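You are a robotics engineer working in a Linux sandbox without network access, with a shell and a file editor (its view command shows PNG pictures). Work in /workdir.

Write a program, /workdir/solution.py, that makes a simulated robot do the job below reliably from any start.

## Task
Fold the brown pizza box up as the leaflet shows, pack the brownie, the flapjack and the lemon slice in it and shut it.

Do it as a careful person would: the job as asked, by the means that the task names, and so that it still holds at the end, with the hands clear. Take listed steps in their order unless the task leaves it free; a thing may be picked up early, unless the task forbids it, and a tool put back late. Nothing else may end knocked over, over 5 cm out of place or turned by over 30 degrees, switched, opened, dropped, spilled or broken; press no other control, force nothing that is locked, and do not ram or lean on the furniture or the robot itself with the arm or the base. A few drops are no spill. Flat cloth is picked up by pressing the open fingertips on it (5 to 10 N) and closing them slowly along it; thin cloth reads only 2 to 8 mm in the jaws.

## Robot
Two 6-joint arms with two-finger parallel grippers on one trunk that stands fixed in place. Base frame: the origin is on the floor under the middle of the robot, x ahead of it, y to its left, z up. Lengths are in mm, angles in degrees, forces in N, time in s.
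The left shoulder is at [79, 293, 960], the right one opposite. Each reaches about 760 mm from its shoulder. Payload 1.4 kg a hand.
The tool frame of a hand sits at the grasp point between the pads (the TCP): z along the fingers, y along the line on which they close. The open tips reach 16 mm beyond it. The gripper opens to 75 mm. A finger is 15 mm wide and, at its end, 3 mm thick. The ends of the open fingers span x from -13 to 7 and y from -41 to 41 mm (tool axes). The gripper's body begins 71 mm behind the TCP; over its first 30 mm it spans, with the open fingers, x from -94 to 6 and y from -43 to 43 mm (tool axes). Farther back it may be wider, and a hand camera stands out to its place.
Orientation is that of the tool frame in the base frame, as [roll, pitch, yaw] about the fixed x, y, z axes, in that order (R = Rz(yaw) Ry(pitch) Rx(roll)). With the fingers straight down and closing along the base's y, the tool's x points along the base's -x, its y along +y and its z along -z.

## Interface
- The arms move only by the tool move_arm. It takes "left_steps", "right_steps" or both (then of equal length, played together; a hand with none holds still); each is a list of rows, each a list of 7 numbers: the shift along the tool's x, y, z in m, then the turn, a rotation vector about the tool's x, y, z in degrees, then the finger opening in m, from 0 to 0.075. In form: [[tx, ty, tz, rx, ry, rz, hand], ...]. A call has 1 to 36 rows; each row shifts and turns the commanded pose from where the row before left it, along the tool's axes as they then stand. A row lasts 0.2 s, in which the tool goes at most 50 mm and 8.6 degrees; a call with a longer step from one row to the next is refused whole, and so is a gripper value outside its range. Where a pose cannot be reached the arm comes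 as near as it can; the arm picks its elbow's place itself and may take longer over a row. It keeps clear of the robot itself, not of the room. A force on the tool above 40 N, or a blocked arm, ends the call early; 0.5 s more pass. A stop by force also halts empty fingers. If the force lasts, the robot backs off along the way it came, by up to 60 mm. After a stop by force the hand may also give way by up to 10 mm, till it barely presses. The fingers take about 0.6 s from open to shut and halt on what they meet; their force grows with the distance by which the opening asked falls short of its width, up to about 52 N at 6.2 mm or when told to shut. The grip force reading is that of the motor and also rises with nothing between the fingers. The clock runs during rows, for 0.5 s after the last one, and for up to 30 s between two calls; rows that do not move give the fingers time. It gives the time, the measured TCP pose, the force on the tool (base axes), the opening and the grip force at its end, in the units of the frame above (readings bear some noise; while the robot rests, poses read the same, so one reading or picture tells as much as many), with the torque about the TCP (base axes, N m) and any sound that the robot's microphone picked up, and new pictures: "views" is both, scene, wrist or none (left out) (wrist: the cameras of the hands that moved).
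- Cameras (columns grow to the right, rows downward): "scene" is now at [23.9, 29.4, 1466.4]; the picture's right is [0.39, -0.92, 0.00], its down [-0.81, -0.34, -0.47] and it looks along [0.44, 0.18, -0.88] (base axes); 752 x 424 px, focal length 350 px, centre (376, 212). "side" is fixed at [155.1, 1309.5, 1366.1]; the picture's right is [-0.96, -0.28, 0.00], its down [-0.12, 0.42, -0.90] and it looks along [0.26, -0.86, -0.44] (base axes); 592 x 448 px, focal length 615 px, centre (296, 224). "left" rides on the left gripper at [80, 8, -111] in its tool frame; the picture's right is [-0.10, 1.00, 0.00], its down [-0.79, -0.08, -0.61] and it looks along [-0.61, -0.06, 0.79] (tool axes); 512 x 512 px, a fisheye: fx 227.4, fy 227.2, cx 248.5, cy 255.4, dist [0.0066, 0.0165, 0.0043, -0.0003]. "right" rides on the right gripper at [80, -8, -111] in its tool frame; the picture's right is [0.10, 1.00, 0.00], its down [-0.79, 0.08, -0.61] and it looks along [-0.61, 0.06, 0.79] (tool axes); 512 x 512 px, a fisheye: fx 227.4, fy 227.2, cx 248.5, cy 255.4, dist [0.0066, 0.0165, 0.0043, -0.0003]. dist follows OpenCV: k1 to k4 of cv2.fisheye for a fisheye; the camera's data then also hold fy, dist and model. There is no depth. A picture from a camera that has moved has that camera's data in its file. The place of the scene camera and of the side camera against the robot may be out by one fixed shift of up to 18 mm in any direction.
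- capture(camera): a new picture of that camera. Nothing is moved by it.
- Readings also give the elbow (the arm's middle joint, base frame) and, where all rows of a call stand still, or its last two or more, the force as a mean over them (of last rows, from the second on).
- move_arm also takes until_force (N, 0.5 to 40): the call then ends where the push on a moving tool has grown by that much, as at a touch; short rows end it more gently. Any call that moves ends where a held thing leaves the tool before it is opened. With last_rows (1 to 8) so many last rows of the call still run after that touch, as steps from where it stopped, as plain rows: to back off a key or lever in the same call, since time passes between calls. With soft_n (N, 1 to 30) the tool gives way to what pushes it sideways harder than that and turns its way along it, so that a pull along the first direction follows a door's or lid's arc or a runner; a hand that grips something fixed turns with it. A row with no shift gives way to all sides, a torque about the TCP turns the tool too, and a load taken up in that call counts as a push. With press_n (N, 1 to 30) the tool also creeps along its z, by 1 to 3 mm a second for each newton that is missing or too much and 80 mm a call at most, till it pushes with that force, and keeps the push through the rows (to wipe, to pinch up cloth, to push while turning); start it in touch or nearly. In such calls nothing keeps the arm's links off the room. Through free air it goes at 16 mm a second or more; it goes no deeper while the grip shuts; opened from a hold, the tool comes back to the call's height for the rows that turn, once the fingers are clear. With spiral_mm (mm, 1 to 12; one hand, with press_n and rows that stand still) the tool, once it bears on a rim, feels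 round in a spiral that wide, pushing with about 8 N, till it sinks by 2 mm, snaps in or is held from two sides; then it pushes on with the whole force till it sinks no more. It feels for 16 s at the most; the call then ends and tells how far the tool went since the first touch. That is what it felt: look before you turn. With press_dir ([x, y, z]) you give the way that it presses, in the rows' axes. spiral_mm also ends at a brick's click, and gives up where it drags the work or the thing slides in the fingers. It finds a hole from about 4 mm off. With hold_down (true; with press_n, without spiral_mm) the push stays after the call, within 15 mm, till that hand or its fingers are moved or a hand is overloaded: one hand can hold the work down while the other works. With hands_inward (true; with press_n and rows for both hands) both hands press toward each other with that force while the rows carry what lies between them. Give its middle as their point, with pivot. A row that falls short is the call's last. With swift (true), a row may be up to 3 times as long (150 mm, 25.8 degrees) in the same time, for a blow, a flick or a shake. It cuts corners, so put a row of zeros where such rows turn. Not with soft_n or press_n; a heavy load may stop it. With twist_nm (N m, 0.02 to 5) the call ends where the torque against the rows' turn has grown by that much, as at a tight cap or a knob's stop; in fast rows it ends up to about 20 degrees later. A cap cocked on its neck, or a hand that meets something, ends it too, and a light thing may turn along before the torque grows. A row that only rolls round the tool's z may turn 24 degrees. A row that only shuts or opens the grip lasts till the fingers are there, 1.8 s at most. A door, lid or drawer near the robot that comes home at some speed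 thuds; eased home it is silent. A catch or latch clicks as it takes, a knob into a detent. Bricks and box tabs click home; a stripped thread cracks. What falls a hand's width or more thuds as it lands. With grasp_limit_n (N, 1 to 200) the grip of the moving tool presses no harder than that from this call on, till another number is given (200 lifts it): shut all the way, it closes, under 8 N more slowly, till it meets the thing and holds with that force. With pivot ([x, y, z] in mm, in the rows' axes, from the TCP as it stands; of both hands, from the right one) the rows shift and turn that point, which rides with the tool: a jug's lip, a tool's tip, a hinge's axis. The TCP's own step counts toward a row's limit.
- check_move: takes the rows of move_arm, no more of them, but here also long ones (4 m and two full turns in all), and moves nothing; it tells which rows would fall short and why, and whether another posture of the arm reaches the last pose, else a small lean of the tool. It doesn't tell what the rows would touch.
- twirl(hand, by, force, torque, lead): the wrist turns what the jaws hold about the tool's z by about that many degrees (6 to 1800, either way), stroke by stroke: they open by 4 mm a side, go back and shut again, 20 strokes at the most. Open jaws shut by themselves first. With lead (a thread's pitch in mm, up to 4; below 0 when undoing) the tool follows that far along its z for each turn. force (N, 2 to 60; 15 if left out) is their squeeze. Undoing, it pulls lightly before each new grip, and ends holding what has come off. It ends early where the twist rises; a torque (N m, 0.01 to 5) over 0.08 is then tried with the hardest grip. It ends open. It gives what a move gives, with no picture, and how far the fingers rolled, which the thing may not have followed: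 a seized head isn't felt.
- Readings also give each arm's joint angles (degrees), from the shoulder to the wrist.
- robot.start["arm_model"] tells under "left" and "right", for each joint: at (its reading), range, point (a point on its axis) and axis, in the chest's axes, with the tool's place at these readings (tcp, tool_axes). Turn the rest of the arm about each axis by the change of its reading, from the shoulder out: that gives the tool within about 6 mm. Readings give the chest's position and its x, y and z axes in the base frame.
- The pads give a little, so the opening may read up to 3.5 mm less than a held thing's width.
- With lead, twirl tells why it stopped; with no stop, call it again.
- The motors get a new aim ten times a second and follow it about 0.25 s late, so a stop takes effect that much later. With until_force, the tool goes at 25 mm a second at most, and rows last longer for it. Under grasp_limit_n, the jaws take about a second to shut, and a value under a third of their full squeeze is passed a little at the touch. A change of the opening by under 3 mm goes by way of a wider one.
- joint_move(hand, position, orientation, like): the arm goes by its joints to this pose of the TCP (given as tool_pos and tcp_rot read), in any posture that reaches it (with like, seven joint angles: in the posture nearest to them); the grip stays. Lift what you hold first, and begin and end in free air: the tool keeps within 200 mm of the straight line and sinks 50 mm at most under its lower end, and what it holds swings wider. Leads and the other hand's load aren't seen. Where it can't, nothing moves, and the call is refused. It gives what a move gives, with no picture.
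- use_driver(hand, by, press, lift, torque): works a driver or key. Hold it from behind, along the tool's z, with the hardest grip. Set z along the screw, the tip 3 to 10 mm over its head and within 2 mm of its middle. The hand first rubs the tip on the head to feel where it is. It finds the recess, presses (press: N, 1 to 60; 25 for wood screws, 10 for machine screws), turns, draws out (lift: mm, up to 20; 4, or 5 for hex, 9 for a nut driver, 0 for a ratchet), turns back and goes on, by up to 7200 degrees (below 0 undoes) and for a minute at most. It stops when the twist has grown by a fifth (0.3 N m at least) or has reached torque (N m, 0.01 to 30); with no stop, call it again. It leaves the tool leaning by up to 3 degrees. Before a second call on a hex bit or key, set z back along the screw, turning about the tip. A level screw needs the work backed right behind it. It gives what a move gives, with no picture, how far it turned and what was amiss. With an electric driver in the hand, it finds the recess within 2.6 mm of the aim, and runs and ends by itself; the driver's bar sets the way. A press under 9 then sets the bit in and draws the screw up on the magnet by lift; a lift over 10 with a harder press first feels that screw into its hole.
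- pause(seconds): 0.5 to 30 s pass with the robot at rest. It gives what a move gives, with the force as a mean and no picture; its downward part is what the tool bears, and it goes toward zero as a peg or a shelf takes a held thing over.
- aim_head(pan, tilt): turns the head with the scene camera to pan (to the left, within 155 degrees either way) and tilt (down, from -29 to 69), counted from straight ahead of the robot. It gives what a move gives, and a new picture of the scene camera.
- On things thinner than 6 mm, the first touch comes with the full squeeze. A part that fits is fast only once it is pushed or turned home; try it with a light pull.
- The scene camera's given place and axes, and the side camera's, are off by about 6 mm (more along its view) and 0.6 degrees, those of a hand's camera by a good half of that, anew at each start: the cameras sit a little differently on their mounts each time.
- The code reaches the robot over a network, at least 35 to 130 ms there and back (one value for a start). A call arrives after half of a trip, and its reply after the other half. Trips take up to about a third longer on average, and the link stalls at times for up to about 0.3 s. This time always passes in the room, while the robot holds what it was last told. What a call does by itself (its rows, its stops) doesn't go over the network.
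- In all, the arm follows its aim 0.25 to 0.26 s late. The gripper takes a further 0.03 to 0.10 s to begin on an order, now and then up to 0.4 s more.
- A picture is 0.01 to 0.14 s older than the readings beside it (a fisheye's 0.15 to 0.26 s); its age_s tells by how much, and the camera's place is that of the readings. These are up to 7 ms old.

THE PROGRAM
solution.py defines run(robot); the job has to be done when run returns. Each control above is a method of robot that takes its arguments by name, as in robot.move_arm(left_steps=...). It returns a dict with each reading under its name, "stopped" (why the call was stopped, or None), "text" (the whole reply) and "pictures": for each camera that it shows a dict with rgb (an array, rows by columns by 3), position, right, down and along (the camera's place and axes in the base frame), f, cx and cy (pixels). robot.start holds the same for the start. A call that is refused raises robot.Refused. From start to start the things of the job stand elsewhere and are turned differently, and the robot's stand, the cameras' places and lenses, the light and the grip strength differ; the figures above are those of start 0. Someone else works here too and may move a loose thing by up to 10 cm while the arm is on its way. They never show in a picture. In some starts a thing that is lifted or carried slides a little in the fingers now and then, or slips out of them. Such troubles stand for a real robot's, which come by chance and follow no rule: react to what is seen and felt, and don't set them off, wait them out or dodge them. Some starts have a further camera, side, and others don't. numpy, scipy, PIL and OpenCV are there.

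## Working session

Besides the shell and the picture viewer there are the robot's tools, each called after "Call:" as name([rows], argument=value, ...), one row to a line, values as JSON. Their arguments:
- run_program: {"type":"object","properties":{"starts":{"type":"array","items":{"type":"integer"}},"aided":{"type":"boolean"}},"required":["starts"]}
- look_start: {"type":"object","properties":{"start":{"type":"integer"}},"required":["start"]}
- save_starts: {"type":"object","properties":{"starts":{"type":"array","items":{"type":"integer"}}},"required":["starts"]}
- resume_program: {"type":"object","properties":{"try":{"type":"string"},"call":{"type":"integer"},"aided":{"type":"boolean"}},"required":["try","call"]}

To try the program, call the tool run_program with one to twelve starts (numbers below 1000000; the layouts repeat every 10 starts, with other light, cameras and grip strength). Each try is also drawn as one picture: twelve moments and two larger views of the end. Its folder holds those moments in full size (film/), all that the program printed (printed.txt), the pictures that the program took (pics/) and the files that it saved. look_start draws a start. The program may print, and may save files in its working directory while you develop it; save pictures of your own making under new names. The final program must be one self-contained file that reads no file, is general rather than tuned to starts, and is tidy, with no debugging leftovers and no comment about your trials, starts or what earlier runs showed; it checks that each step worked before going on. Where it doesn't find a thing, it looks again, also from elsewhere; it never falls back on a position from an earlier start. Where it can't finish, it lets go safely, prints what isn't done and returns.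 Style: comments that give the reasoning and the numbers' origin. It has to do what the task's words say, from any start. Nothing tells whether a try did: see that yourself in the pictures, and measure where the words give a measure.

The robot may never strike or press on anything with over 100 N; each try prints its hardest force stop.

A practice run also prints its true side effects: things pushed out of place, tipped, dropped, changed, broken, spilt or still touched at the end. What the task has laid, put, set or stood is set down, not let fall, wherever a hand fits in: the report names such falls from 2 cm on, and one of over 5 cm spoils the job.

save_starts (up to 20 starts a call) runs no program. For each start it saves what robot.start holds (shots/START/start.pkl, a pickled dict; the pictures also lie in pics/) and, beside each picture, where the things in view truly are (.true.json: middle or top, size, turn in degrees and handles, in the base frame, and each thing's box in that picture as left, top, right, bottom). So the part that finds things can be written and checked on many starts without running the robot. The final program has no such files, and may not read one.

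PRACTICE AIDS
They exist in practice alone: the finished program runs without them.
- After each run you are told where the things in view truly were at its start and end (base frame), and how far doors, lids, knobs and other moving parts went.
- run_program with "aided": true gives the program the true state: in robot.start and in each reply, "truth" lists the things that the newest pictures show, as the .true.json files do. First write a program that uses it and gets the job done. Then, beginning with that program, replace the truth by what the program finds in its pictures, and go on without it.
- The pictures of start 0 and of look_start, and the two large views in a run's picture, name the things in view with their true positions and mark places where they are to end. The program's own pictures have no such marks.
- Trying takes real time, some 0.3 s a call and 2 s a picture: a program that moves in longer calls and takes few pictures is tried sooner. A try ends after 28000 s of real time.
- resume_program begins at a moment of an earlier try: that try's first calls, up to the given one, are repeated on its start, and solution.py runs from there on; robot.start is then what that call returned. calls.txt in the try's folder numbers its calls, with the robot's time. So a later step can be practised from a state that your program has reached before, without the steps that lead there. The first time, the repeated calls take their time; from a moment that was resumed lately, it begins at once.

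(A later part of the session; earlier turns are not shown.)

```bash
cd /workdir/dev; cat b_box.py c_see.py
```

```text
# ---------------------------------------------------------------- the box

CARD = 2.9
FACE = CARD / 2
BASE_W, BASE_L, WALL = 91.6, 96.6, 53.0


def whole(half):
    return half + [(-x, y) for x, y in half[::-1]]


def make_panels():
    """The flat blank in its own frame: x across, y from the front wall to the lid, z up from
    the card's middle. Each panel: its parent, a point on its crease, the crease's axis (a
    positive turn folds it up), and its outline, anticlockwise."""
    P = {'base': (None, (0, 0), (0, 0), whole([(91.6, -96.6), (91.6, 96.6)])),
         'front': ('base', (0, -96.6), (-1, 0), whole([(91.6, -149.6), (91.6, -96.6)])),
         'top': ('front', (0, -149.6), (-1, 0), whole([(88.5, -156.5), (88.5, -149.6)])),
         'inner': ('top', (0, -156.5), (-1, 0), whole([(34, -207.6), (34, -210.7), (68, -210.7), (68, -207.6),
                                                      (86.7, -207.6), (88.5, -156.5)])),
         'back': ('base', (0, 96.6), (1, 0), whole([(90.3, 96.6), (90.3, 149.5)])),
         'lid': ('back', (0, 149.5), (1, 0), whole([(87, 149.5), (87, 333)])),
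         'flap': ('lid', (0, 333), (1, 0), whole([(82.4, 333), (70.8, 378.8)]))}
    for name, s in (('+', 1), ('-', -1)):
        def own(points):
            return [(s * x, y) for x, y in points][::s]
        P['side' + name] = ('base', (91.6 * s, 0), (0, -s), own([(91.6, -93.1), (144.8, -93.1), (144.8, 93.1), (91.6, 93.1)]))
        P['front ear' + name] = ('side' + name, (0, -93.1), (-1, 0),
                                 own([(93.5, -153.2), (133.2, -153.2), (142.9, -133.7), (142.9, -93.1), (93.5, -93.1)]))
        P['back ear' + name] = ('side' + name, (0, 93.1), (1, 0),
                                own([(93.5, 93.1), (142.9, 93.1), (142.9, 133.7), (133.2, 153.4), (93.5, 153.4)]))
        P['wing' + name] = ('lid', (87 * s, 0), (0, -s), own([(87, 156), (99, 160.5), (111, 169), (122.5, 185),
                                                              (132.5, 205), (132.5, 310), (87, 326.8)]))
    return {n: (parent, vec(*at, 0), vec(*axis, 0), np.c_[np.array(line, float), np.zeros(len(line))])
            for n, (parent, at, axis, line) in P.items()}


PANELS = make_panels()
CREASES = [n for n in PANELS if n != 'base']


def panel_poses(angles):
    """Each panel's turn and shift from the flat blank, in the box's frame."""
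    out = {'base': (np.eye(3), np.zeros(3))}
    for name in CREASES:
        parent, at, axis, _ = PANELS[name]
        R, t = out[parent]
        Q = turn(axis * angles[name])
        out[name] = (R @ Q, R @ (at - Q @ at) + t)
    return out


class Faces:
    """A thing's flat faces, and points along their outlines with the outward direction at each."""

    def __init__(self, lines, thickness, step):
        self.lines, self.half, self.hulls = lines, thickness / 2, []
        face, at, out = [], [], []
        for k, line in enumerate(lines):
            self.hulls.append(ConvexHull(line[:, :2]).equations)
            for a, b in zip(line, np.roll(line, -1, 0)):
                length = np.linalg.norm(b - a)
                for t in np.linspace(3.5, length - 3.5, max(2, int(length / step))) if length > 12 else ():
                    face.append(k)
                    at.append(a + (b - a) * t / length)
                    out.append(np.cross(b - a, UP) / length)
        self.face, self.at, self.out = np.array(face), np.array(at), np.array(out)


class Thing:
    """Something on the table: its place (x, y, yaw) and the angles of its creases, if any."""

    def __init__(self, x, y, yaw):
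        self.place, self.angles = vec(x, y, yaw), {}

    def moved(self, place=None, **angles):
        """The same thing at another place, or with some creases at other angles."""
        other = copy.copy(self)
        other.place, other.angles = vec(*(self.place if place is None else place)), {**self.angles, **angles}
        return other

    def corners(self):
        return [line @ R.T + t for line, R, t in zip(self.faces.lines, *self.poses())]


class Box(Thing):
    """The box. It may be rocked forward about the foot of its front wall."""
    faces = Faces([line for _, _, _, line in PANELS.values()], CARD, 5.0)
    foot = vec(0, -BASE_L - FACE, -FACE)
    rock = 0.0

    def __init__(self, x, y, yaw):
        super().__init__(x, y, yaw)
        self.angles = dict.fromkeys(CREASES, 0.0)

    @property
    def R(self):
        return turn(UP * self.place[2]) @ turn((self.rock, 0, 0))

    def at(self, *p):
        """A point of the box's frame in the room."""
        return vec(*self.place[:2], TABLE + FACE) + turn(UP * self.place[2]) @ self.foot + self.R @ (p - self.foot)

    def local(self, p):
        return (p - self.at(0, 0, 0)) @ self.R

    def poses(self):
        R, t = map(np.array, zip(*panel_poses(self.angles).values()))
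        return self.R @ R, t @ self.R.T + self.at(0, 0, 0)

    def point(self, name, x, y, z=0.0):
        """A point of the flat blank in the room, and its panel's axes."""
        R, t = panel_poses(self.angles)[name]
        return self.at(*(R @ vec(x, y, z) + t)), self.R @ R


CAKE = vec(100, 40, 21)


class Cake(Thing):
    """A slice: a block whose length lies along its yaw."""
    faces = Faces([np.c_[whole([(a / 2, -b / 2), (a / 2, b / 2)]), np.zeros(4)]
                   for a, b in CAKE[[[0, 1], [0, 2], [0, 2], [2, 1], [2, 1]]]], 0.0, 4.0)
    sides = np.array([turn(v) for v in ((0, 0, 0), (90, 0, 0), (-90, 0, 0), (0, 90, 0), (0, -90, 0))])
    floor = TABLE

    def poses(self):
        R = turn(UP * self.place[2])
        return R @ self.sides, (self.sides[:, :, 2] * CAKE / 2) @ R.T + vec(*self.place[:2], self.floor + CAKE[2] / 2)


def crease(box, name, along=0.0):
    """A crease in the room: the point `along` mm from its middle (counted in the blank's x or y),
    its axis, and the parent panel's outward direction and normal."""
    parent, at, axis, line = PANELS[name]
    R, t = panel_poses(box.angles)[parent]
    run = abs(axis)
    on = line[np.linalg.norm(np.cross(line - at, axis), axis=1) < 0.1] @ run
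    p = at + run * ((on.min() + on.max()) / 2 + along)
    return box.at(*(R @ p + t)), box.R @ R @ axis, box.R @ R @ np.cross(UP, axis), box.R @ R @ UP


# ---------------------------------------------------------------- seeing

WARM = 0.25      # card and cakes have a warmth of 0.5 or more, grey things of about 0


class View:
    """A picture with its camera's place p and axes R (columns: right, down, along)."""

    def __init__(self, picture):
        self.lens = {k: v for k, v in picture.items() if k in ('f', 'fy', 'cx', 'cy', 'dist')}
        self.lens['cx'] -= 0.5       # the arrays count from a pixel's middle, the lens from its corner
        self.lens['cy'] -= 0.9
        self.p = vec(*picture['position'])
        self.R = Rotation.from_matrix(np.c_[picture['right'], picture['down'], picture['along']]).as_matrix()
        self.rgb = gaussian_filter(np.asarray(picture['rgb'], np.float32), (0.6, 0.6, 0))
        # The log of red over blue: a colour cast shifts it by the same amount everywhere.
        # Most bright things in view (table, wall, leaflet) are grey, which tells the cast.
        self.blue = np.log(self.rgb[..., 2] + 4)
        self.warmth = np.log(self.rgb[..., 0] + 4) - self.blue
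        bright = self.blue > np.percentile(self.blue, 80)
        self.warmth -= np.median(self.warmth[bright])
        self.white = np.median(self.blue[bright])
        dark = (self.blue < self.white - 0.8) & (self.warmth < 0.15)      # the hands, and what is in their way
        self.robot = cv2.dilate(cv2.morphologyEx(dark.astype(np.float32), cv2.MORPH_OPEN, np.ones((3, 3))), np.ones((5, 5)))

    def pixels(self, P):
        x, y, z = np.moveaxis((P - self.p) @ self.R, -1, 0)
        L = self.lens
        if 'dist' in L:
            r = np.hypot(x, y) + 1e-9
            t = np.arctan2(r, z)
            s = t * np.polyval([*L['dist'][::-1], 1], t * t) / r
        else:
            s = 1 / np.maximum(z, 1e-3)
        return np.stack([L['cx'] + L['f'] * x * s, L['cy'] + L.get('fy', L['f']) * y * s], -1)

    def ray(self, u, v):
        L = self.lens
        x, y = (u - L['cx']) / L['f'], (v - L['cy']) / L.get('fy', L['f'])
        if 'dist' not in L:
            return self.R @ unit((x, y, 1))
        t = r = np.hypot(x, y) + 1e-9
        for _ in range(12):
            t = r / np.polyval([*L['dist'][::-1], 1], t * t)
        return self.R @ vec(np.sin(t) * x / r, np.sin(t) * y / r, np.cos(t))

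    def shows(self, uv):
        h, w = self.warmth.shape
        ok = (uv[..., 0] > 4) & (uv[..., 0] < w - 5) & (uv[..., 1] > 4) & (uv[..., 1] < h - 5)
        if 'dist' in self.lens:
            ok &= np.hypot(uv[..., 0] - self.lens['cx'], uv[..., 1] - self.lens['cy']) < 248
        return ok


def sample(image, uv):
    return map_coordinates(image, [uv[..., 1], uv[..., 0]], order=1, mode='nearest')


def rims(thing, sides, pick):
    """Outline points in the room, each on the given side of its face's thickness."""
    R, t = thing.poses()
    face = thing.faces.face[pick]
    return np.einsum('nij,nj->ni', R[face], thing.faces.at[pick] + sides[:, None] * UP) + t[face]


class Outline:
    """Where a camera should see a thing's faces end in front of something else."""

    def __init__(self, thing, view, only=None):
        faces = thing.faces
        R, t = thing.poses()
        pick = np.nonzero(np.isin(faces.face, range(len(R)) if only is None else only))[0]
        P, N = rims(thing, np.zeros(len(pick)), pick), R[faces.face[pick], :, 2]
        O = np.einsum('nij,nj->ni', R[faces.face[pick]], faces.out[pick])
        w = np.cross(P - view.p, np.cross(N, O))
        w *= (np.where(np.sum(w * O, 1) < 0, -1, 1) / (np.linalg.norm(w, axis=1) + 1e-9))[:, None]
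        sides = faces.half * np.sign(np.sum(w * N, 1))
        P = P + sides[:, None] * N
        # A ray just outside the outline has to pass every face, or meet it well behind.
        rays = P + 1.5 * w - view.p
        behind = np.full(len(P), np.inf)
        for Rk, tk, hull in zip(R, t, faces.hulls):
            eye, d = (view.p - tk) @ Rk, rays @ Rk
            far = -eye[2] / np.where(abs(d[:, 2]) < 1e-9, 1e-9, d[:, 2])
            inside = ((eye[:2] + far[:, None] * d[:, :2]) @ hull[:, :2].T + hull[:, 2] < 0.5).all(1)
            behind = np.where(inside & (far > 0), np.minimum(behind, (far - 1) * np.linalg.norm(rays, axis=1)), behind)
        uv = view.pixels(P)
        keep = (behind > 12) & view.shows(uv)
        self.view, self.pick, self.sides, self.uv = view, pick[keep], sides[keep], uv[keep]
        self.clear = np.isinf(behind[keep])
        along = view.pixels(P[keep] + np.cross(N, O)[keep]) - self.uv
        self.m = np.c_[along[:, 1], -along[:, 0]] / (np.linalg.norm(along, axis=1)[:, None] + 1e-9)
        self.m *= np.where(np.sum(self.m * (view.pixels((P + w)[keep]) - self.uv), 1) < 0, -1, 1)[:, None]

    def steps(self, reach):
        """The best step across the outline within so many pixels: its place, its height, and whether
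        the thing shows there at all. Card and cakes are darker in blue than the table, and a cut
        edge is darker than the card behind it."""
        view, s = self.view, np.arange(-reach - 3.5, reach + 3.51, 0.5)
        X = self.uv[:, None] + s[None, :, None] * self.m[:, None]
        along = self.m[:, None, ::-1] * (1.5, -1.5)
        blue = sum(sample(view.blue, X + k * along) for k in (-1, 0, 1)) / 3
        warm = sample(view.warmth, X)
        inner, outer = warm[:, :-12], warm[:, 12:]
        score = (blue[:, 8:-4] - blue[:, 4:-8]) * (inner > WARM) * np.where(self.clear[:, None], inner - outer > 0.15, outer > WARM)
        k, rows = (np.minimum(score, 0.25 + 0.3 * score) * (1 - 0.3 * (s[6:-6] / (reach + 1)) ** 2)).argmax(1), np.arange(len(X))
        k = k.clip(1, score.shape[1] - 2)
        a, b, c = score[rows, k - 1], score[rows, k], score[rows, k + 1]
        d = s[6:-6][k] + np.clip(0.25 * (a - c) / np.minimum(a - 2 * b + c, -1e-6), -0.5, 0.5)
        hidden = sample(view.robot, self.uv) > 0.3
        return self.uv + d[:, None] * self.m, np.where(hidden, 0, b), ~hidden


def agreement(thing, views, only=None, reach=1.0):
    """Of the outline's points that show, how many have an edge under them, and how many there are."""
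    found = [Outline(thing, view, only).steps(reach) for view in views]
    return sum(np.clip(height / 0.16, 0, 1).sum() for _, height, _ in found), sum(shown.sum() for _, _, shown in found)


def refine(thing, views, spread, reaches=(6, 3, 1.5)):
    """Fits a thing's place and some of its angles to the edges in the pictures. `spread` tells by how
    much each of them may be off: 'place' (x, y, yaw), or a crease."""
    names = [n for n in spread if n != 'place']
    start = np.r_[thing.place, [thing.angles[n] for n in names]]
    size = np.r_[spread['place'], [spread[n] for n in names]]

    def posed(x):
        return thing.moved(x[:3], **dict(zip(names, x[3:])))
    x = start
    for reach in reaches:
        marks = []
        for view in views:
            line = Outline(posed(x), view)
            found, height, _ = line.steps(reach)
            ok = height > 0.1
            marks.append((view, line.sides[ok], line.pick[ok], found[ok], line.m[ok] * np.where(line.clear[ok], 1, 0.5)[:, None]))

        def misfit(x):
            now = posed(x)
            return np.concatenate([np.sum((view.pixels(rims(now, sides, pick)) - found) * m, 1)
                                   for view, sides, pick, found, m in marks] + [(x - start) / size])
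        x = least_squares(misfit, x, loss='cauchy', f_scale=max(0.5, reach / 4), x_scale=size, max_nfev=25).x
    return posed(x)


def scan(thing, views, name, angles, only):
    """Tries a crease at each of the angles; keeps that at which the named faces' edges are best seen."""
    def merit(angle):
        hits, count = agreement(thing.moved(**{name: angle}), views, only, 1.5)
        return hits - 0.45 * count
    return thing.moved(**{name: max(angles, key=merit)})


CELL = 3.0      # mm a pixel in pictures of the table from straight above


def from_above(view, low, high):
    """Points of a patch of the table, where they lie in the picture, and whether they show."""
    x, y = np.meshgrid(np.arange(low[0], high[0], CELL), np.arange(low[1], high[1], CELL))
    P = np.stack([x, y, np.full_like(x, TABLE)], -1)
    uv = view.pixels(P)
    return P, uv, view.shows(uv) & ((P - view.p) @ view.R[:, 2] > 0)


def shadow(thing, view, low, shape, grow=0.0):
    """The part of a patch of the table that a thing hides from a camera."""
    mask = np.zeros(shape, np.uint8)
    for P in thing.corners():
        d = P - view.p
        d[:, 2] = np.minimum(d[:, 2], -30)
        flat = view.p[:2] + d[:, :2] * ((TABLE - view.p[2]) / d[:, 2:])
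        cv2.fillPoly(mask, [np.round((flat - low) / CELL * 16).astype(np.int32)], 1, shift=4)
    return cv2.distanceTransform(1 - mask, cv2.DIST_L2, 3) * CELL <= grow


def search(thing, view, within, turns, size, others=()):
    """Slides the thing's shape over the table's brown patches, at each of the turns. Returns the best
    place and the share of the shape's rim, 12 mm to either side of its outline, that is as it should be."""
    low = thing.place[:2] - size
    P, uv, shown = from_above(view, low - within, low + 2 * size + within)
    brown = np.where(sample(view.warmth, uv) > WARM, 1.0, -1.0) * (shown & (sample(view.robot, uv) < 0.5))
    for other in others:
        brown[shadow(other, view, low - within, brown.shape, 6)] = 0
    best = (-np.inf, None)
    for spin in turns:
        mask = shadow(thing.moved(thing.place + (0, 0, spin)), view, low, (int(2 * size / CELL),) * 2).astype(np.uint8)
        inside, outside = (cv2.distanceTransform(m, cv2.DIST_L2, 3) * CELL for m in (mask, 1 - mask))
        weight = np.where(mask, np.where(inside < 13, 1, 0.2), -1.0 * (outside < 13))
        score = cv2.matchTemplate(brown.astype(np.float32), (weight / abs(weight).sum()).astype(np.float32), cv2.TM_CCORR)
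        row, column = np.unravel_index(score.argmax(), score.shape)
        if score.max() > best[0]:
            best = score.max(), thing.moved(thing.place + (*(vec(column, row) * CELL - within), spin))
    return best[1], best[0]


def fit_camera(view, box, first=22):
    """Moves a camera until the flat blank's outline falls on its picture. Returns the fit's
    information matrix, or None where the outline is not there."""
    prior = vec(20, 20, 20, 6, 6, 6) / 0.3
    start, x = (view.p, view.R), np.zeros(6)

    def place(x):
        view.p, view.R = start[0] + x[:3], turn(x[3:]) @ start[1]
    for reach in [r for r in (30, 22, 14, 8, 5, 3) if r <= first]:
        line = Outline(box, view)
        found, height, _ = line.steps(reach)
        ok = height > 0.15
        P = rims(box, line.sides[ok], line.pick[ok])

        def misfit(x):
            place(x)
            return np.r_[np.sum((view.pixels(P) - found[ok]) * line.m[ok], 1), x / prior]
        fit = least_squares(misfit, x, loss='cauchy', f_scale=max(0.5, reach / 6))
        x = fit.x
        place(x)
    if np.sum(abs(fit.fun[:-6]) < 0.7) < max(70, 0.65 * ok.sum()):
        place(np.zeros(6))
        return None
    return fit.jac.T @ fit.jac


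def tip_offset(view, p, R, gap):
    """How far the fingers' ends lie from where the camera's data put them (tool axes).
    Each finger's end is the topmost point of a dark shape; it is the corner at x = 7."""
    rays = []
    half = gap / 2 + 1.5
    for s in (-1, 1):
        guess = view.pixels(p + R @ vec(7, s * half, 16))
        u, v = np.meshgrid(np.arange(-14, 14, 0.25), np.arange(-14, 14, 0.25))
        grey = sample(view.rgb[..., 0], np.stack([u + guess[0], v + guess[1]], -1))
        dark, light = np.percentile(grey, 3), np.median(grey[:40])
        shape = grey < (dark + light) / 2
        count, label = cv2.connectedComponents(shape.astype(np.uint8))
        if light < 1.7 * dark or not shape[-1].any():
            return None
        shape = label == np.bincount(label[-1][shape[-1]]).argmax()
        top = np.nonzero(shape.any(1))[0][0]
        if top < 4 or top > 96:
            return None
        rays.append(view.ray(guess[0] + u[top:top + 4][shape[top:top + 4]].mean(), guess[1] + v[top, 0]))
    far = np.linalg.lstsq(np.c_[-rays[0], rays[1]], 2 * half * R[:, 1], rcond=None)[0]
    return R.T @ (view.p + (far[0] * rays[0] + far[1] * rays[1]) / 2 - p) - vec(7, 0, 16)


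# How far an arm's faults may be expected to go: joint zeros, base, camera (degrees and mm).
FAULT_SIZE = vec(1.5, 1.5, 1.5, 2.5, 2, 2.5, 6, 6, 6, 1, 1, 1, 4, 4, 4, 1, 1, 2)


def calibrate(arms, box, sightings):
    """Fits both arms' faults and the blank's place to the hand cameras' views of the blank."""
    def misfit(x):
        seen, out = Box(*x[36:]), []
        for hand, q, way, (lens_p, lens_R), (p_in_box, R_in_box), weight in sightings:
            p, R = arms[hand].mount(q, way, x[:18] if hand == 'left' else x[18:36])
            out.append(weight @ np.r_[p + R @ lens_p - seen.at(*p_in_box), turn_of(R @ lens_R @ (seen.R @ R_in_box).T)])
        return np.r_[np.ravel(out), x[:36] / np.tile(FAULT_SIZE, 2), (x[36:] - box.place) / 30]

    fit = least_squares(misfit, np.r_[arms['left'].fault, arms['right'].fault, box.place], loss='soft_l1', f_scale=2)
    arms['left'].fault, arms['right'].fault, box.place = fit.x[:18], fit.x[18:36], fit.x[36:]
    return fit.fun[:-39].reshape(-1, 6)
```

```bash
cd /workdir/dev; cat d_job0.py f_fold.py e.py
```

```text
# ---------------------------------------------------------------- the job

def heading(deg):
    return vec(cosd(deg), sind(deg), 0)


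def hand_axes(hand, p, out=0.0, aside=0.0, roll=0.0):
    """Fingers down at p, leaning away from the shoulder by `out`, to the left by `aside`, and rolled."""
    e = unit((np.asarray(p) - (60, 300 * SIDE[hand], 0)) * (1, 1, 0))
    z = np.tan(np.radians(out)) * e + np.tan(np.radians(aside)) * np.cross(UP, e) - UP
    return frame(z, -e) @ turn(UP * roll)


class Eyes(Body):
    """Adds the cameras."""

    def hand_view(self, hand):
        """A picture from a hand's camera, placed by what is known of the arm's faults."""
        arm = self.arms[hand]
        view = View(self.call('capture', camera=hand)['pictures'][hand])
        _, _, p, R = links(hand, arm.q)
        view.mount = R.T @ (view.p - p), R.T @ view.R
        p, R = arm.mount(arm.q, arm.way, arm.fault)
        view.p, view.R, view.tool = p + R @ view.mount[0], R @ view.mount[1], (p, R)
        return view

    def park_way(self, hand):
        p = vec(270, 430 * SIDE[hand], 960)
        return Way(p, hand_axes(hand, p, 5), speed=45, free=True)

    def survey(self):
        """Each hand looks at the flat blank from several postures; that gives the arms' faults."""
        sightings = []
        for hand in HANDS:
            arm, tips = self.arms[hand], []
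            s = SIDE[hand]
            for dx, dy, z, out, aside, roll in ((-60, 60, 150, 5, 0, 0), (-20, -40, 100, 30, -20, 50),
                                               (20, 40, 90, 35, 20, 0), (-40, 100, 110, 10, 20, -50),
                                               (-80, 0, 90, -5, -15, -20), (-50, -60, 120, 25, 10, 60)):
                p = self.box.at(dx, s * dy + 30, z)
                for lean in np.arange(out, 60, 4):
                    R = hand_axes(hand, p, lean, s * aside, s * roll)
                    if arm.solve(p, R)[1] > 12:
                        break
                    p = p - 8 * unit((p - (60, 300 * s, 0)) * (1, 1, 0))
                self.move(**{hand: Way(p, R, 75, free=True)}, rest=2)
                view = self.hand_view(hand)
                tip = tip_offset(view, *view.tool, arm.opening)
                if tip is not None:
                    tips.append(tip)
                info = fit_camera(view, self.box)
                LOG(hand, 'tip', tip, 'fit', info is not None)
                if info is None:
                    continue
                # A picture's own scatter (half a pixel), and what the arm's model cannot follow.
                spread = np.linalg.inv(info) * 0.25 + np.diag(vec(0.4, 0.4, 0.4, 0.1, 0.1, 0.1) ** 2)
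                sightings.append((hand, arm.q.copy(), arm.way.copy(), view.mount,
                                  (self.box.local(view.p), self.box.R.T @ view.R),
                                  np.linalg.inv(np.linalg.cholesky(spread))))
                if len(sightings) % 6 == 1:
                    keep = self.box.place.copy()
                    calibrate(self.arms, self.box, sightings)
                    self.refresh()
            arm.fingers = np.median(tips, 0)
            self.refresh()
            self.move(**{hand: [Way(arm.aim[0] + 50 * UP, arm.aim[1]), self.park_way(hand)]})
        r = calibrate(self.arms, self.box, sightings)
        self.refresh()
        LOG('resid', r.std(0), 'box', self.box.place, [(a.fault, a.fingers) for a in self.arms.values()])

    def refresh(self):
        """After a change in an arm's model: the same joints now mean another pose."""
        for arm in self.arms.values():
            arm.aim = arm.pose(arm.aim_q + PLAY * arm.way)


OTHER = {'left': 'right', 'right': 'left'}
FACE = CARD / 2


def fold_axes(box, name, lean, flip=1, pitch=0.0):
    """Jaws across a crease, fingers square to the parent panel, then leaning the way that it folds."""
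    _, A, _, N = crease(box, name)
    return turn(A * lean) @ frame(-N, A * flip) @ turn((0, pitch, 0))


def panel_length(name):
    _, at, axis, line = PANELS[name]
    return ((line - at) @ np.cross(UP, axis)).max()


def lowest(R, gap=0.0):
    """How far the lowest corner of the fingers' ends lies below their middle."""
    return max(-(R @ vec(x, y, 0))[2] for x in (-6, 7) for y in (-gap / 2 - 3, gap / 2 + 3))


class Flap:
    """Poses of shut fingers at the free edge of a flap that swings up about a crease of the base."""

    def __init__(self, box, name, length, along, flip, pitch=0.0):
        self.box, self.name, self.length, self.flip, self.pitch = box, name, length, flip, pitch
        self.C, self.A, self.O, _ = crease(box, name, along)
        self.force = 245 / length
        self.under = min(length / 5.5, 25)

    def way(self, angle, tilt, under=0.0, off=0.0, z=0.0, inward=0.0, fold=0.0, down=0.0, **more):
        d = turn(self.A * angle) @ self.O
        n = np.cross(self.A, d)
        p = self.C + self.length * d - FACE * n - under * (UP if angle < 90 else d) + (off + 3) * self.O + z * UP
        pitch = self.pitch * min((p[2] - TABLE) / 85, 1)
        return Way(p, fold_axes(self.box, self.name, tilt, self.flip, pitch), 0, push=fold * n - inward * d - down * UP, **more)


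class Folder(Eyes):
    def least_lean(self, hand, points, roll=0.0, aside=0.0):
        """The least lean from the shoulder at which a hand gets to all the points with room to spare."""
        for lean in np.arange(0, 61, 2.0):
            if all(self.arms[hand].solve(p, hand_axes(hand, p, lean, aside, roll))[1] > 14 for p in points):
                return lean
        raise Failed('the %s hand cannot reach %s' % (hand, np.round(points[0])))

    def slide(self, x, y, yaw, press=8.0, spots=None):
        box, start = self.box, self.box.place.copy()
        spots = spots or {'left': (-15, 150, FACE), 'right': (-40, -170, FACE)}
        n = int(max(np.hypot(x - start[0], y - start[1]) / 12, abs(yaw - start[2]) / 3)) + 1
        places = [Box(*(start + (vec(x, y, yaw) - start) * t)) for t in np.linspace(0, 1, n + 1)]
        come, drag, leave = {}, {}, {}
        for hand, spot in spots.items():
            points = [b.at(*spot) for b in places]
            lean = self.least_lean(hand, [p + 80 * UP for p in points])
            axes = [hand_axes(hand, p, lean) for p in points]
            points = [p + lowest(R) * UP for p, R in zip(points, axes)]
            come[hand] = [Way(points[0] + 80 * UP, axes[0], 0, free=True), Way(points[0] + 8 * UP, axes[0], speed=20),
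                          Way(points[0], axes[0], speed=4), Way(points[0], axes[0], push=-press * UP)]
            drag[hand] = [Way(p, R, push=press * (0.45 * unit(p - o) - UP)) for p, o, R in zip(points[1:], points, axes[1:])]
            drag[hand].append(Way(points[-1], axes[-1], push=-press * UP))
            leave[hand] = [Way(points[-1], axes[-1]), Way(points[-1] + 90 * UP, axes[-1])]
        self.move(**come)
        self.move(**drag, rest=2)
        box.place = vec(x, y, yaw)
        for h in HANDS: where(self, h, 'slid')
        self.move(**leave)

    def hold(self, hand, spot, out, aside=0.0, roll=0.0, press=16.0, gap=0.0):
        """Pins the blank to the table with the fingers' ends."""
        p = self.box.at(*spot, FACE)
        R = hand_axes(hand, p, out, aside, roll)
        p = p + lowest(R, gap) * UP
        self.move(**{hand: [Way(p + 100 * UP, R, gap, free=True), Way(p + 8 * UP, R, speed=25), Way(p, R, speed=4),
                            Way(p, R, push=-press * UP)]})
        self.pin = hand, p, R, press

    def brace(self, force):
        """The pinning hand's order for taking a sideways force as well."""
        hand, p, R, press = self.pin
        return {hand: Way(p, R, push=force - press * UP)}

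    def unpin(self):
        hand, p, R, _ = self.pin
        self.move(**{hand: [Way(p, R), Way(p + 100 * UP, R)]})

    def park(self, *hands):
        self.move(**{h: self.park_way(h) for h in hands})

    def bears(self, hand, flap):
        """Whether the fingers still push on the flap: once they slip off, the arm catches up with its order."""
        arm = self.arms[hand]
        return (links(hand, arm.q)[2] - links(hand, arm.told)[2]) @ flap.O > 13

    def catch_edge(self, hand, flap, tilt, shove):
        """Runs the fingers' ends along the table into the edge of a flat flap."""
        way = flap.way
        self.move(**{hand: [way(0, tilt, off=9, z=70, free=True), way(0, tilt, off=9, z=8, speed=20)]})
        self.settle(hand, within=2)
        self.move(**{hand: [way(0, tilt, off=8, speed=4), way(0, tilt, off=8, down=3), way(0, tilt, down=3, inward=1, speed=4)]}, rest=0)
        self.move(**{hand: way(0, tilt, down=2.5, inward=shove)}, **self.brace(shove / 3 * flap.O))
        where(self, hand, 'engaged')

    def back_off(self, hand, flap):
        p, R = self.arms[hand].pose()
        self.move(**{hand: [Way(p, R), Way(p + 25 * UP, R), flap.way(0, 0, off=12, z=p[2] - TABLE + 25)]}, **self.brace(0 * UP))

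    def scoop(self, hand, flap, end, shove, until, rise=4):
        """Gets a flat flap up to about 55 degrees. Friction on its edge lifts `end`, the flap or its last
        part, far enough for a crease to take a set; then the fingers come again, behind the edge."""
        arm, way = self.arms[hand], flap.way
        for attempt in range(5):
            self.catch_edge(hand, end, 7, shove)
            self.move(**{hand: [end.way(t, 7, z=min(t / 2, rise), inward=shove, fold=0.8 * end.force * min(t / 12, 0.9 + t / 180))
                                for t in np.linspace(0, until, 15)[1:]]})
            where(self, hand, 'lifted'); show(self, 'lifted', hand)
            if self.bears(hand, flap):
                angle = np.degrees(np.arcsin(min((arm.pose()[0] - end.C)[2] / end.length, 1)))
                self.move(**{hand: [end.way(angle, 7, fold=0.4 * end.force), end.way(angle / 2, 3, off=12)]}, **self.brace(0 * UP))
            else:
                self.back_off(hand, flap)
            inward = 2.5 + 0.85 * flap.force
            self.move(**{hand: [way(0, -5, off=10, z=10, speed=15), way(0, -5, off=8, down=1, speed=5), way(0, -5, down=1, speed=6),
                                way(0, -5, down=1, inward=inward)]}, **self.brace(0.4 * inward * flap.O))
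            where(self, hand, 'under'); show(self, '', hand)
            self.move(**{hand: [way(t, -5, min(flap.under, t), inward=inward * np.interp(t, (20, 45), (1, 0.6)), fold=flap.force * np.clip((t - 9) / 15, 0, 1))
                                for t in range(6, 55, 4)]})
            where(self, hand, 'second'); show(self, 'second', hand)
            if self.bears(hand, flap):
                return
            self.back_off(hand, flap)
        raise Failed('the %s would not come up' % flap.name)

    def push_home(self, hand, toward, most):
        """Pushes harder until the tip has got as far as it was told to. The arm gives about 5 mm a newton."""
        arm = self.arms[hand]
        (p, R), push, more = arm.aim, arm.push[:3], 0
        for _ in range(4):
            short = -self.miss(hand) @ toward
            if short < 1.5 or more >= most:
                break
            more = min(more + 0.3 + 0.2 * short, most)
            self.move(**{hand: Way(p, R, push=push + more * toward)})

    def raise_side(self, hand, name, along, flip):
        flap = Flap(self.box, name, panel_length(name), along, flip)
        way = flap.way
        self.scoop(hand, flap, flap, 9.5, 42)
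        self.move(**{hand: [way(t, -5, 8, inward=max(0, (75 - t) / 10), fold=4.6) for t in range(60, 101, 8)]})
        where(self, hand, 'up'); show(self, 'up', hand)
        self.move(**{hand: [way(t, -5, 8, fold=4.6) for t in range(108, 125, 8)]})
        where(self, hand, 'over'); show(self, 'over', hand)
        self.move(**{hand: [way(t, -5, 8, fold=4.6 + (t - 122) / 25) for t in range(130, 149, 6)]}, **self.brace(1.5 * flap.O))
        where(self, hand, 'down'); show(self, 'down', hand)
        self.push_home(hand, turn(flap.A * 238) @ flap.O, 4)
        where(self, hand, 'home'); show(self, 'home', hand)
        self.call('pause', seconds=10)
        self.move(**{hand: [way(t, -5, 8, fold=(t - 80) / 20) for t in (135, 115, 95)] + [way(80, -5, 5, off=8), way(80, -2, off=8, z=50)]}, **self.brace(0 * UP))
        show(self, 'set', hand)

    def roll_front(self, hand='right', flip=1):
        flap = Flap(self.box, 'front', 111, -12, flip, -15)
        C, A, O = flap.C, flap.A, flap.O
        self.scoop(hand, flap, Flap(self.box, 'inner', 51.1, -12, flip), 9.5, 50, 9)
        self.move(**{hand: [flap.way(t, -5, 20, inward=max(0, (80 - t) / 10), fold=2.0) for t in range(60, 91, 6)]})
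        where(self, hand, 'up'); show(self, 'up', hand); mark(self, 'G')
        self.roll_over(hand, flap)

    def roll_over(self, hand, flap):
        C, A, O, flip = flap.C, flap.A, flap.O, flap.flip

        def way(t):
            d, n = turn(A * t) @ UP, turn(A * t) @ -O
            lead = C + WALL * UP + 6.9 * turn(A * t / 2) @ UP + 37 * d - FACE * n
            tilt = np.interp(t, (0, 60, 90, 120, 160), (-5, -25, -25, -14, 0))
            inward = turn(A * tilt) @ -O
            lead = lead - np.interp(t, (70, 110), (3, 0)) * inward
            gap = max(((C - lead) @ O + FACE) / cosd(tilt) + np.interp(t, (10, 45, 88, 115), (0, 15, 15, 0)), 0)
            push = np.interp(t, (0, 15), (2, 5.2)) * (max(cosd(t), 0.1) * -O - 1.15 * sind(t) * UP)
            return Way(lead - gap / 2 * inward, fold_axes(self.box, 'front', tilt, flip, flap.pitch * np.interp(t, (60, 150), (1, 0.5))), gap, push=push)
        arm = self.arms[hand]
        for part in np.array_split(np.arange(7.5, 151, 7.5), 5):
            self.move(**{hand: [way(t) for t in part]})
            if part[-1] > 80:
                self.push_home(hand, -UP, 8)
            fingers(self, hand, part[-1]); show(self, '', hand)
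            if part[-1] == 90:
                self.unpin()
                self.park('left'); mark(self, 'G2')
        p, R = arm.pose()[0], way(180).R
        p = p + O * ((C - p) @ O - 9)
        p[2] = TABLE + 7
        self.move(**{hand: [Way(p, R, 20, speed=4, push=-9 * UP)]}, rest=2)
        fingers(self, hand, 'low'); show(self, '', hand)
        p = p + 4 * O
        self.move(**{hand: [Way(p, R, 20), Way(p, R, 0)]}, rest=6)
        fingers(self, hand, 'squeezed'); show(self, '', hand)
        self.move(**{hand: Way(p, R, 45)}, rest=3)
        fingers(self, hand, 'open'); show(self, '', hand)
        self.move(**{hand: Way(p + 90 * UP, R)})
        show(self, 'set', hand)

    def push_ear(self, hand, name, roll, until=143, hold=8):
        C, A, O, N = crease(self.box, name)
        C = C + A * (TABLE + 20 - C[2]) / A[2]
        R = hand_axes(hand, C, self.least_lean(hand, [C + 50 * turn(A * t) @ O + 40 * UP for t in (-30, 30, 90, 145)], roll), 0, roll)
        outer = -np.sign(R[:, 1] @ N)
        corners = [R @ vec(7, outer * y, -h) for h in (0, 28) for y in (15, 18 + 0.27 * h)]

        def way(angle, force=0.0, z=0.0, **more):
            d = turn(A * angle) @ O
            n = np.cross(A, d)
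            r = np.interp(angle, (30, 90), (48, 43))
            return Way(C + r * d - (max(n @ c for c in corners) + FACE) * n - (d @ corners[0]) * d + z * UP, R, 30, push=force * n, **more)
        first = self.box.angles[name] - 16
        self.move(**{hand: [way(first, z=50, free=True), way(first, z=40)]})
        self.settle(hand, within=2)
        self.move(**{hand: way(first, speed=15)})
        for part in np.array_split(np.arange(first + 10, until + 1, 8), 4):
            self.move(**{hand: [way(t, np.clip((t - first - 12) / 8, 0, 1.8)) for t in part]})
            where(self, hand, part[-1]); show(self, '', hand)
        self.call('pause', seconds=hold)
        self.move(**{hand: [way(until - 25, 1), way(95), way(65), way(65, z=55)]})
        show(self, 'set', hand)
        # The side has been pushed outward on the way: a push on the corner stands it up again.
        corner = C + 20 * UP - 6 * O
        inward = unit(N * (1, 1, 0))
        p = corner - 7 * inward
        R = hand_axes(hand, p, self.least_lean(hand, [p - 18 * inward + 40 * UP], roll), 0, roll)
        self.move(**{hand: [Way(p - 18 * inward + 35 * UP, R, 0), Way(p - 18 * inward, R, speed=20), Way(p, R, speed=8),
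                            Way(p + 5 * inward, R, push=3.5 * inward)]}, rest=4)
        where(self, hand, 'nudge'); show(self, '', hand)
        self.move(**{hand: [Way(p - 15 * inward, R), Way(p - 15 * inward + 40 * UP, R)]})
        show(self, 'set', hand)
def look(j):
    b = j.box; p = b.at(0, 30, 200)
    j.move(right=j.park_way('right'), left=Way(p, hand_axes('left', p, 5), 40, free=True))
    show(j, 'look', 'left'); true_box(j); LOG(b.place)
def place(j, *goal):
    for i in range(4):
        d = vec(*goal) - j.box.place
        if np.hypot(*d[:2]) < 10 and abs(d[2]) < 4: return
        j.slide(*(goal + d * 0.25)); look(j)
def run(robot):
    j = make(Folder, robot); b = j.box
    j.park('left')
    j.move(right=Way(b.at(-160, -45, 100), fold_axes(b, 'side-', 5, 1), 0, free=True))
    j.hold('left', (5, -45), 12, -25, 0, 16)
    j.raise_side('right', 'side-', -45, 1)
    j.park('right'); j.unpin(); look(j); mark(j, 'B')
    j.move(left=Way(b.at(160, 55, 100), fold_axes(b, 'side+', 5, -1), 0, free=True))
    j.hold('right', (-5, 55), 22, -18, -60, 16)
    j.raise_side('left', 'side+', 55, -1)
    j.park('left'); j.unpin(); look(j); mark(j, 'C')
    place(j, 415, 112, 2); mark(j, 'D')
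    j.park('left'); j.hold('right', (0, -70), 22, 0, 0, gap=70)
    j.push_ear('left', 'back ear+', -75)
    j.push_ear('left', 'back ear-', -100)
    j.park('left'); j.unpin(); look(j); mark(j, 'E')
    j.hold('left', (0, 50), 10, 0, 0, gap=70)
    j.push_ear('right', 'front ear+', 90)
    j.push_ear('right', 'front ear-', 100)
    true_box(j); mark(j, 'F')
    j.roll_front(); mark(j, 'H')
    j.park('right'); j.unpin(); look(j)
```

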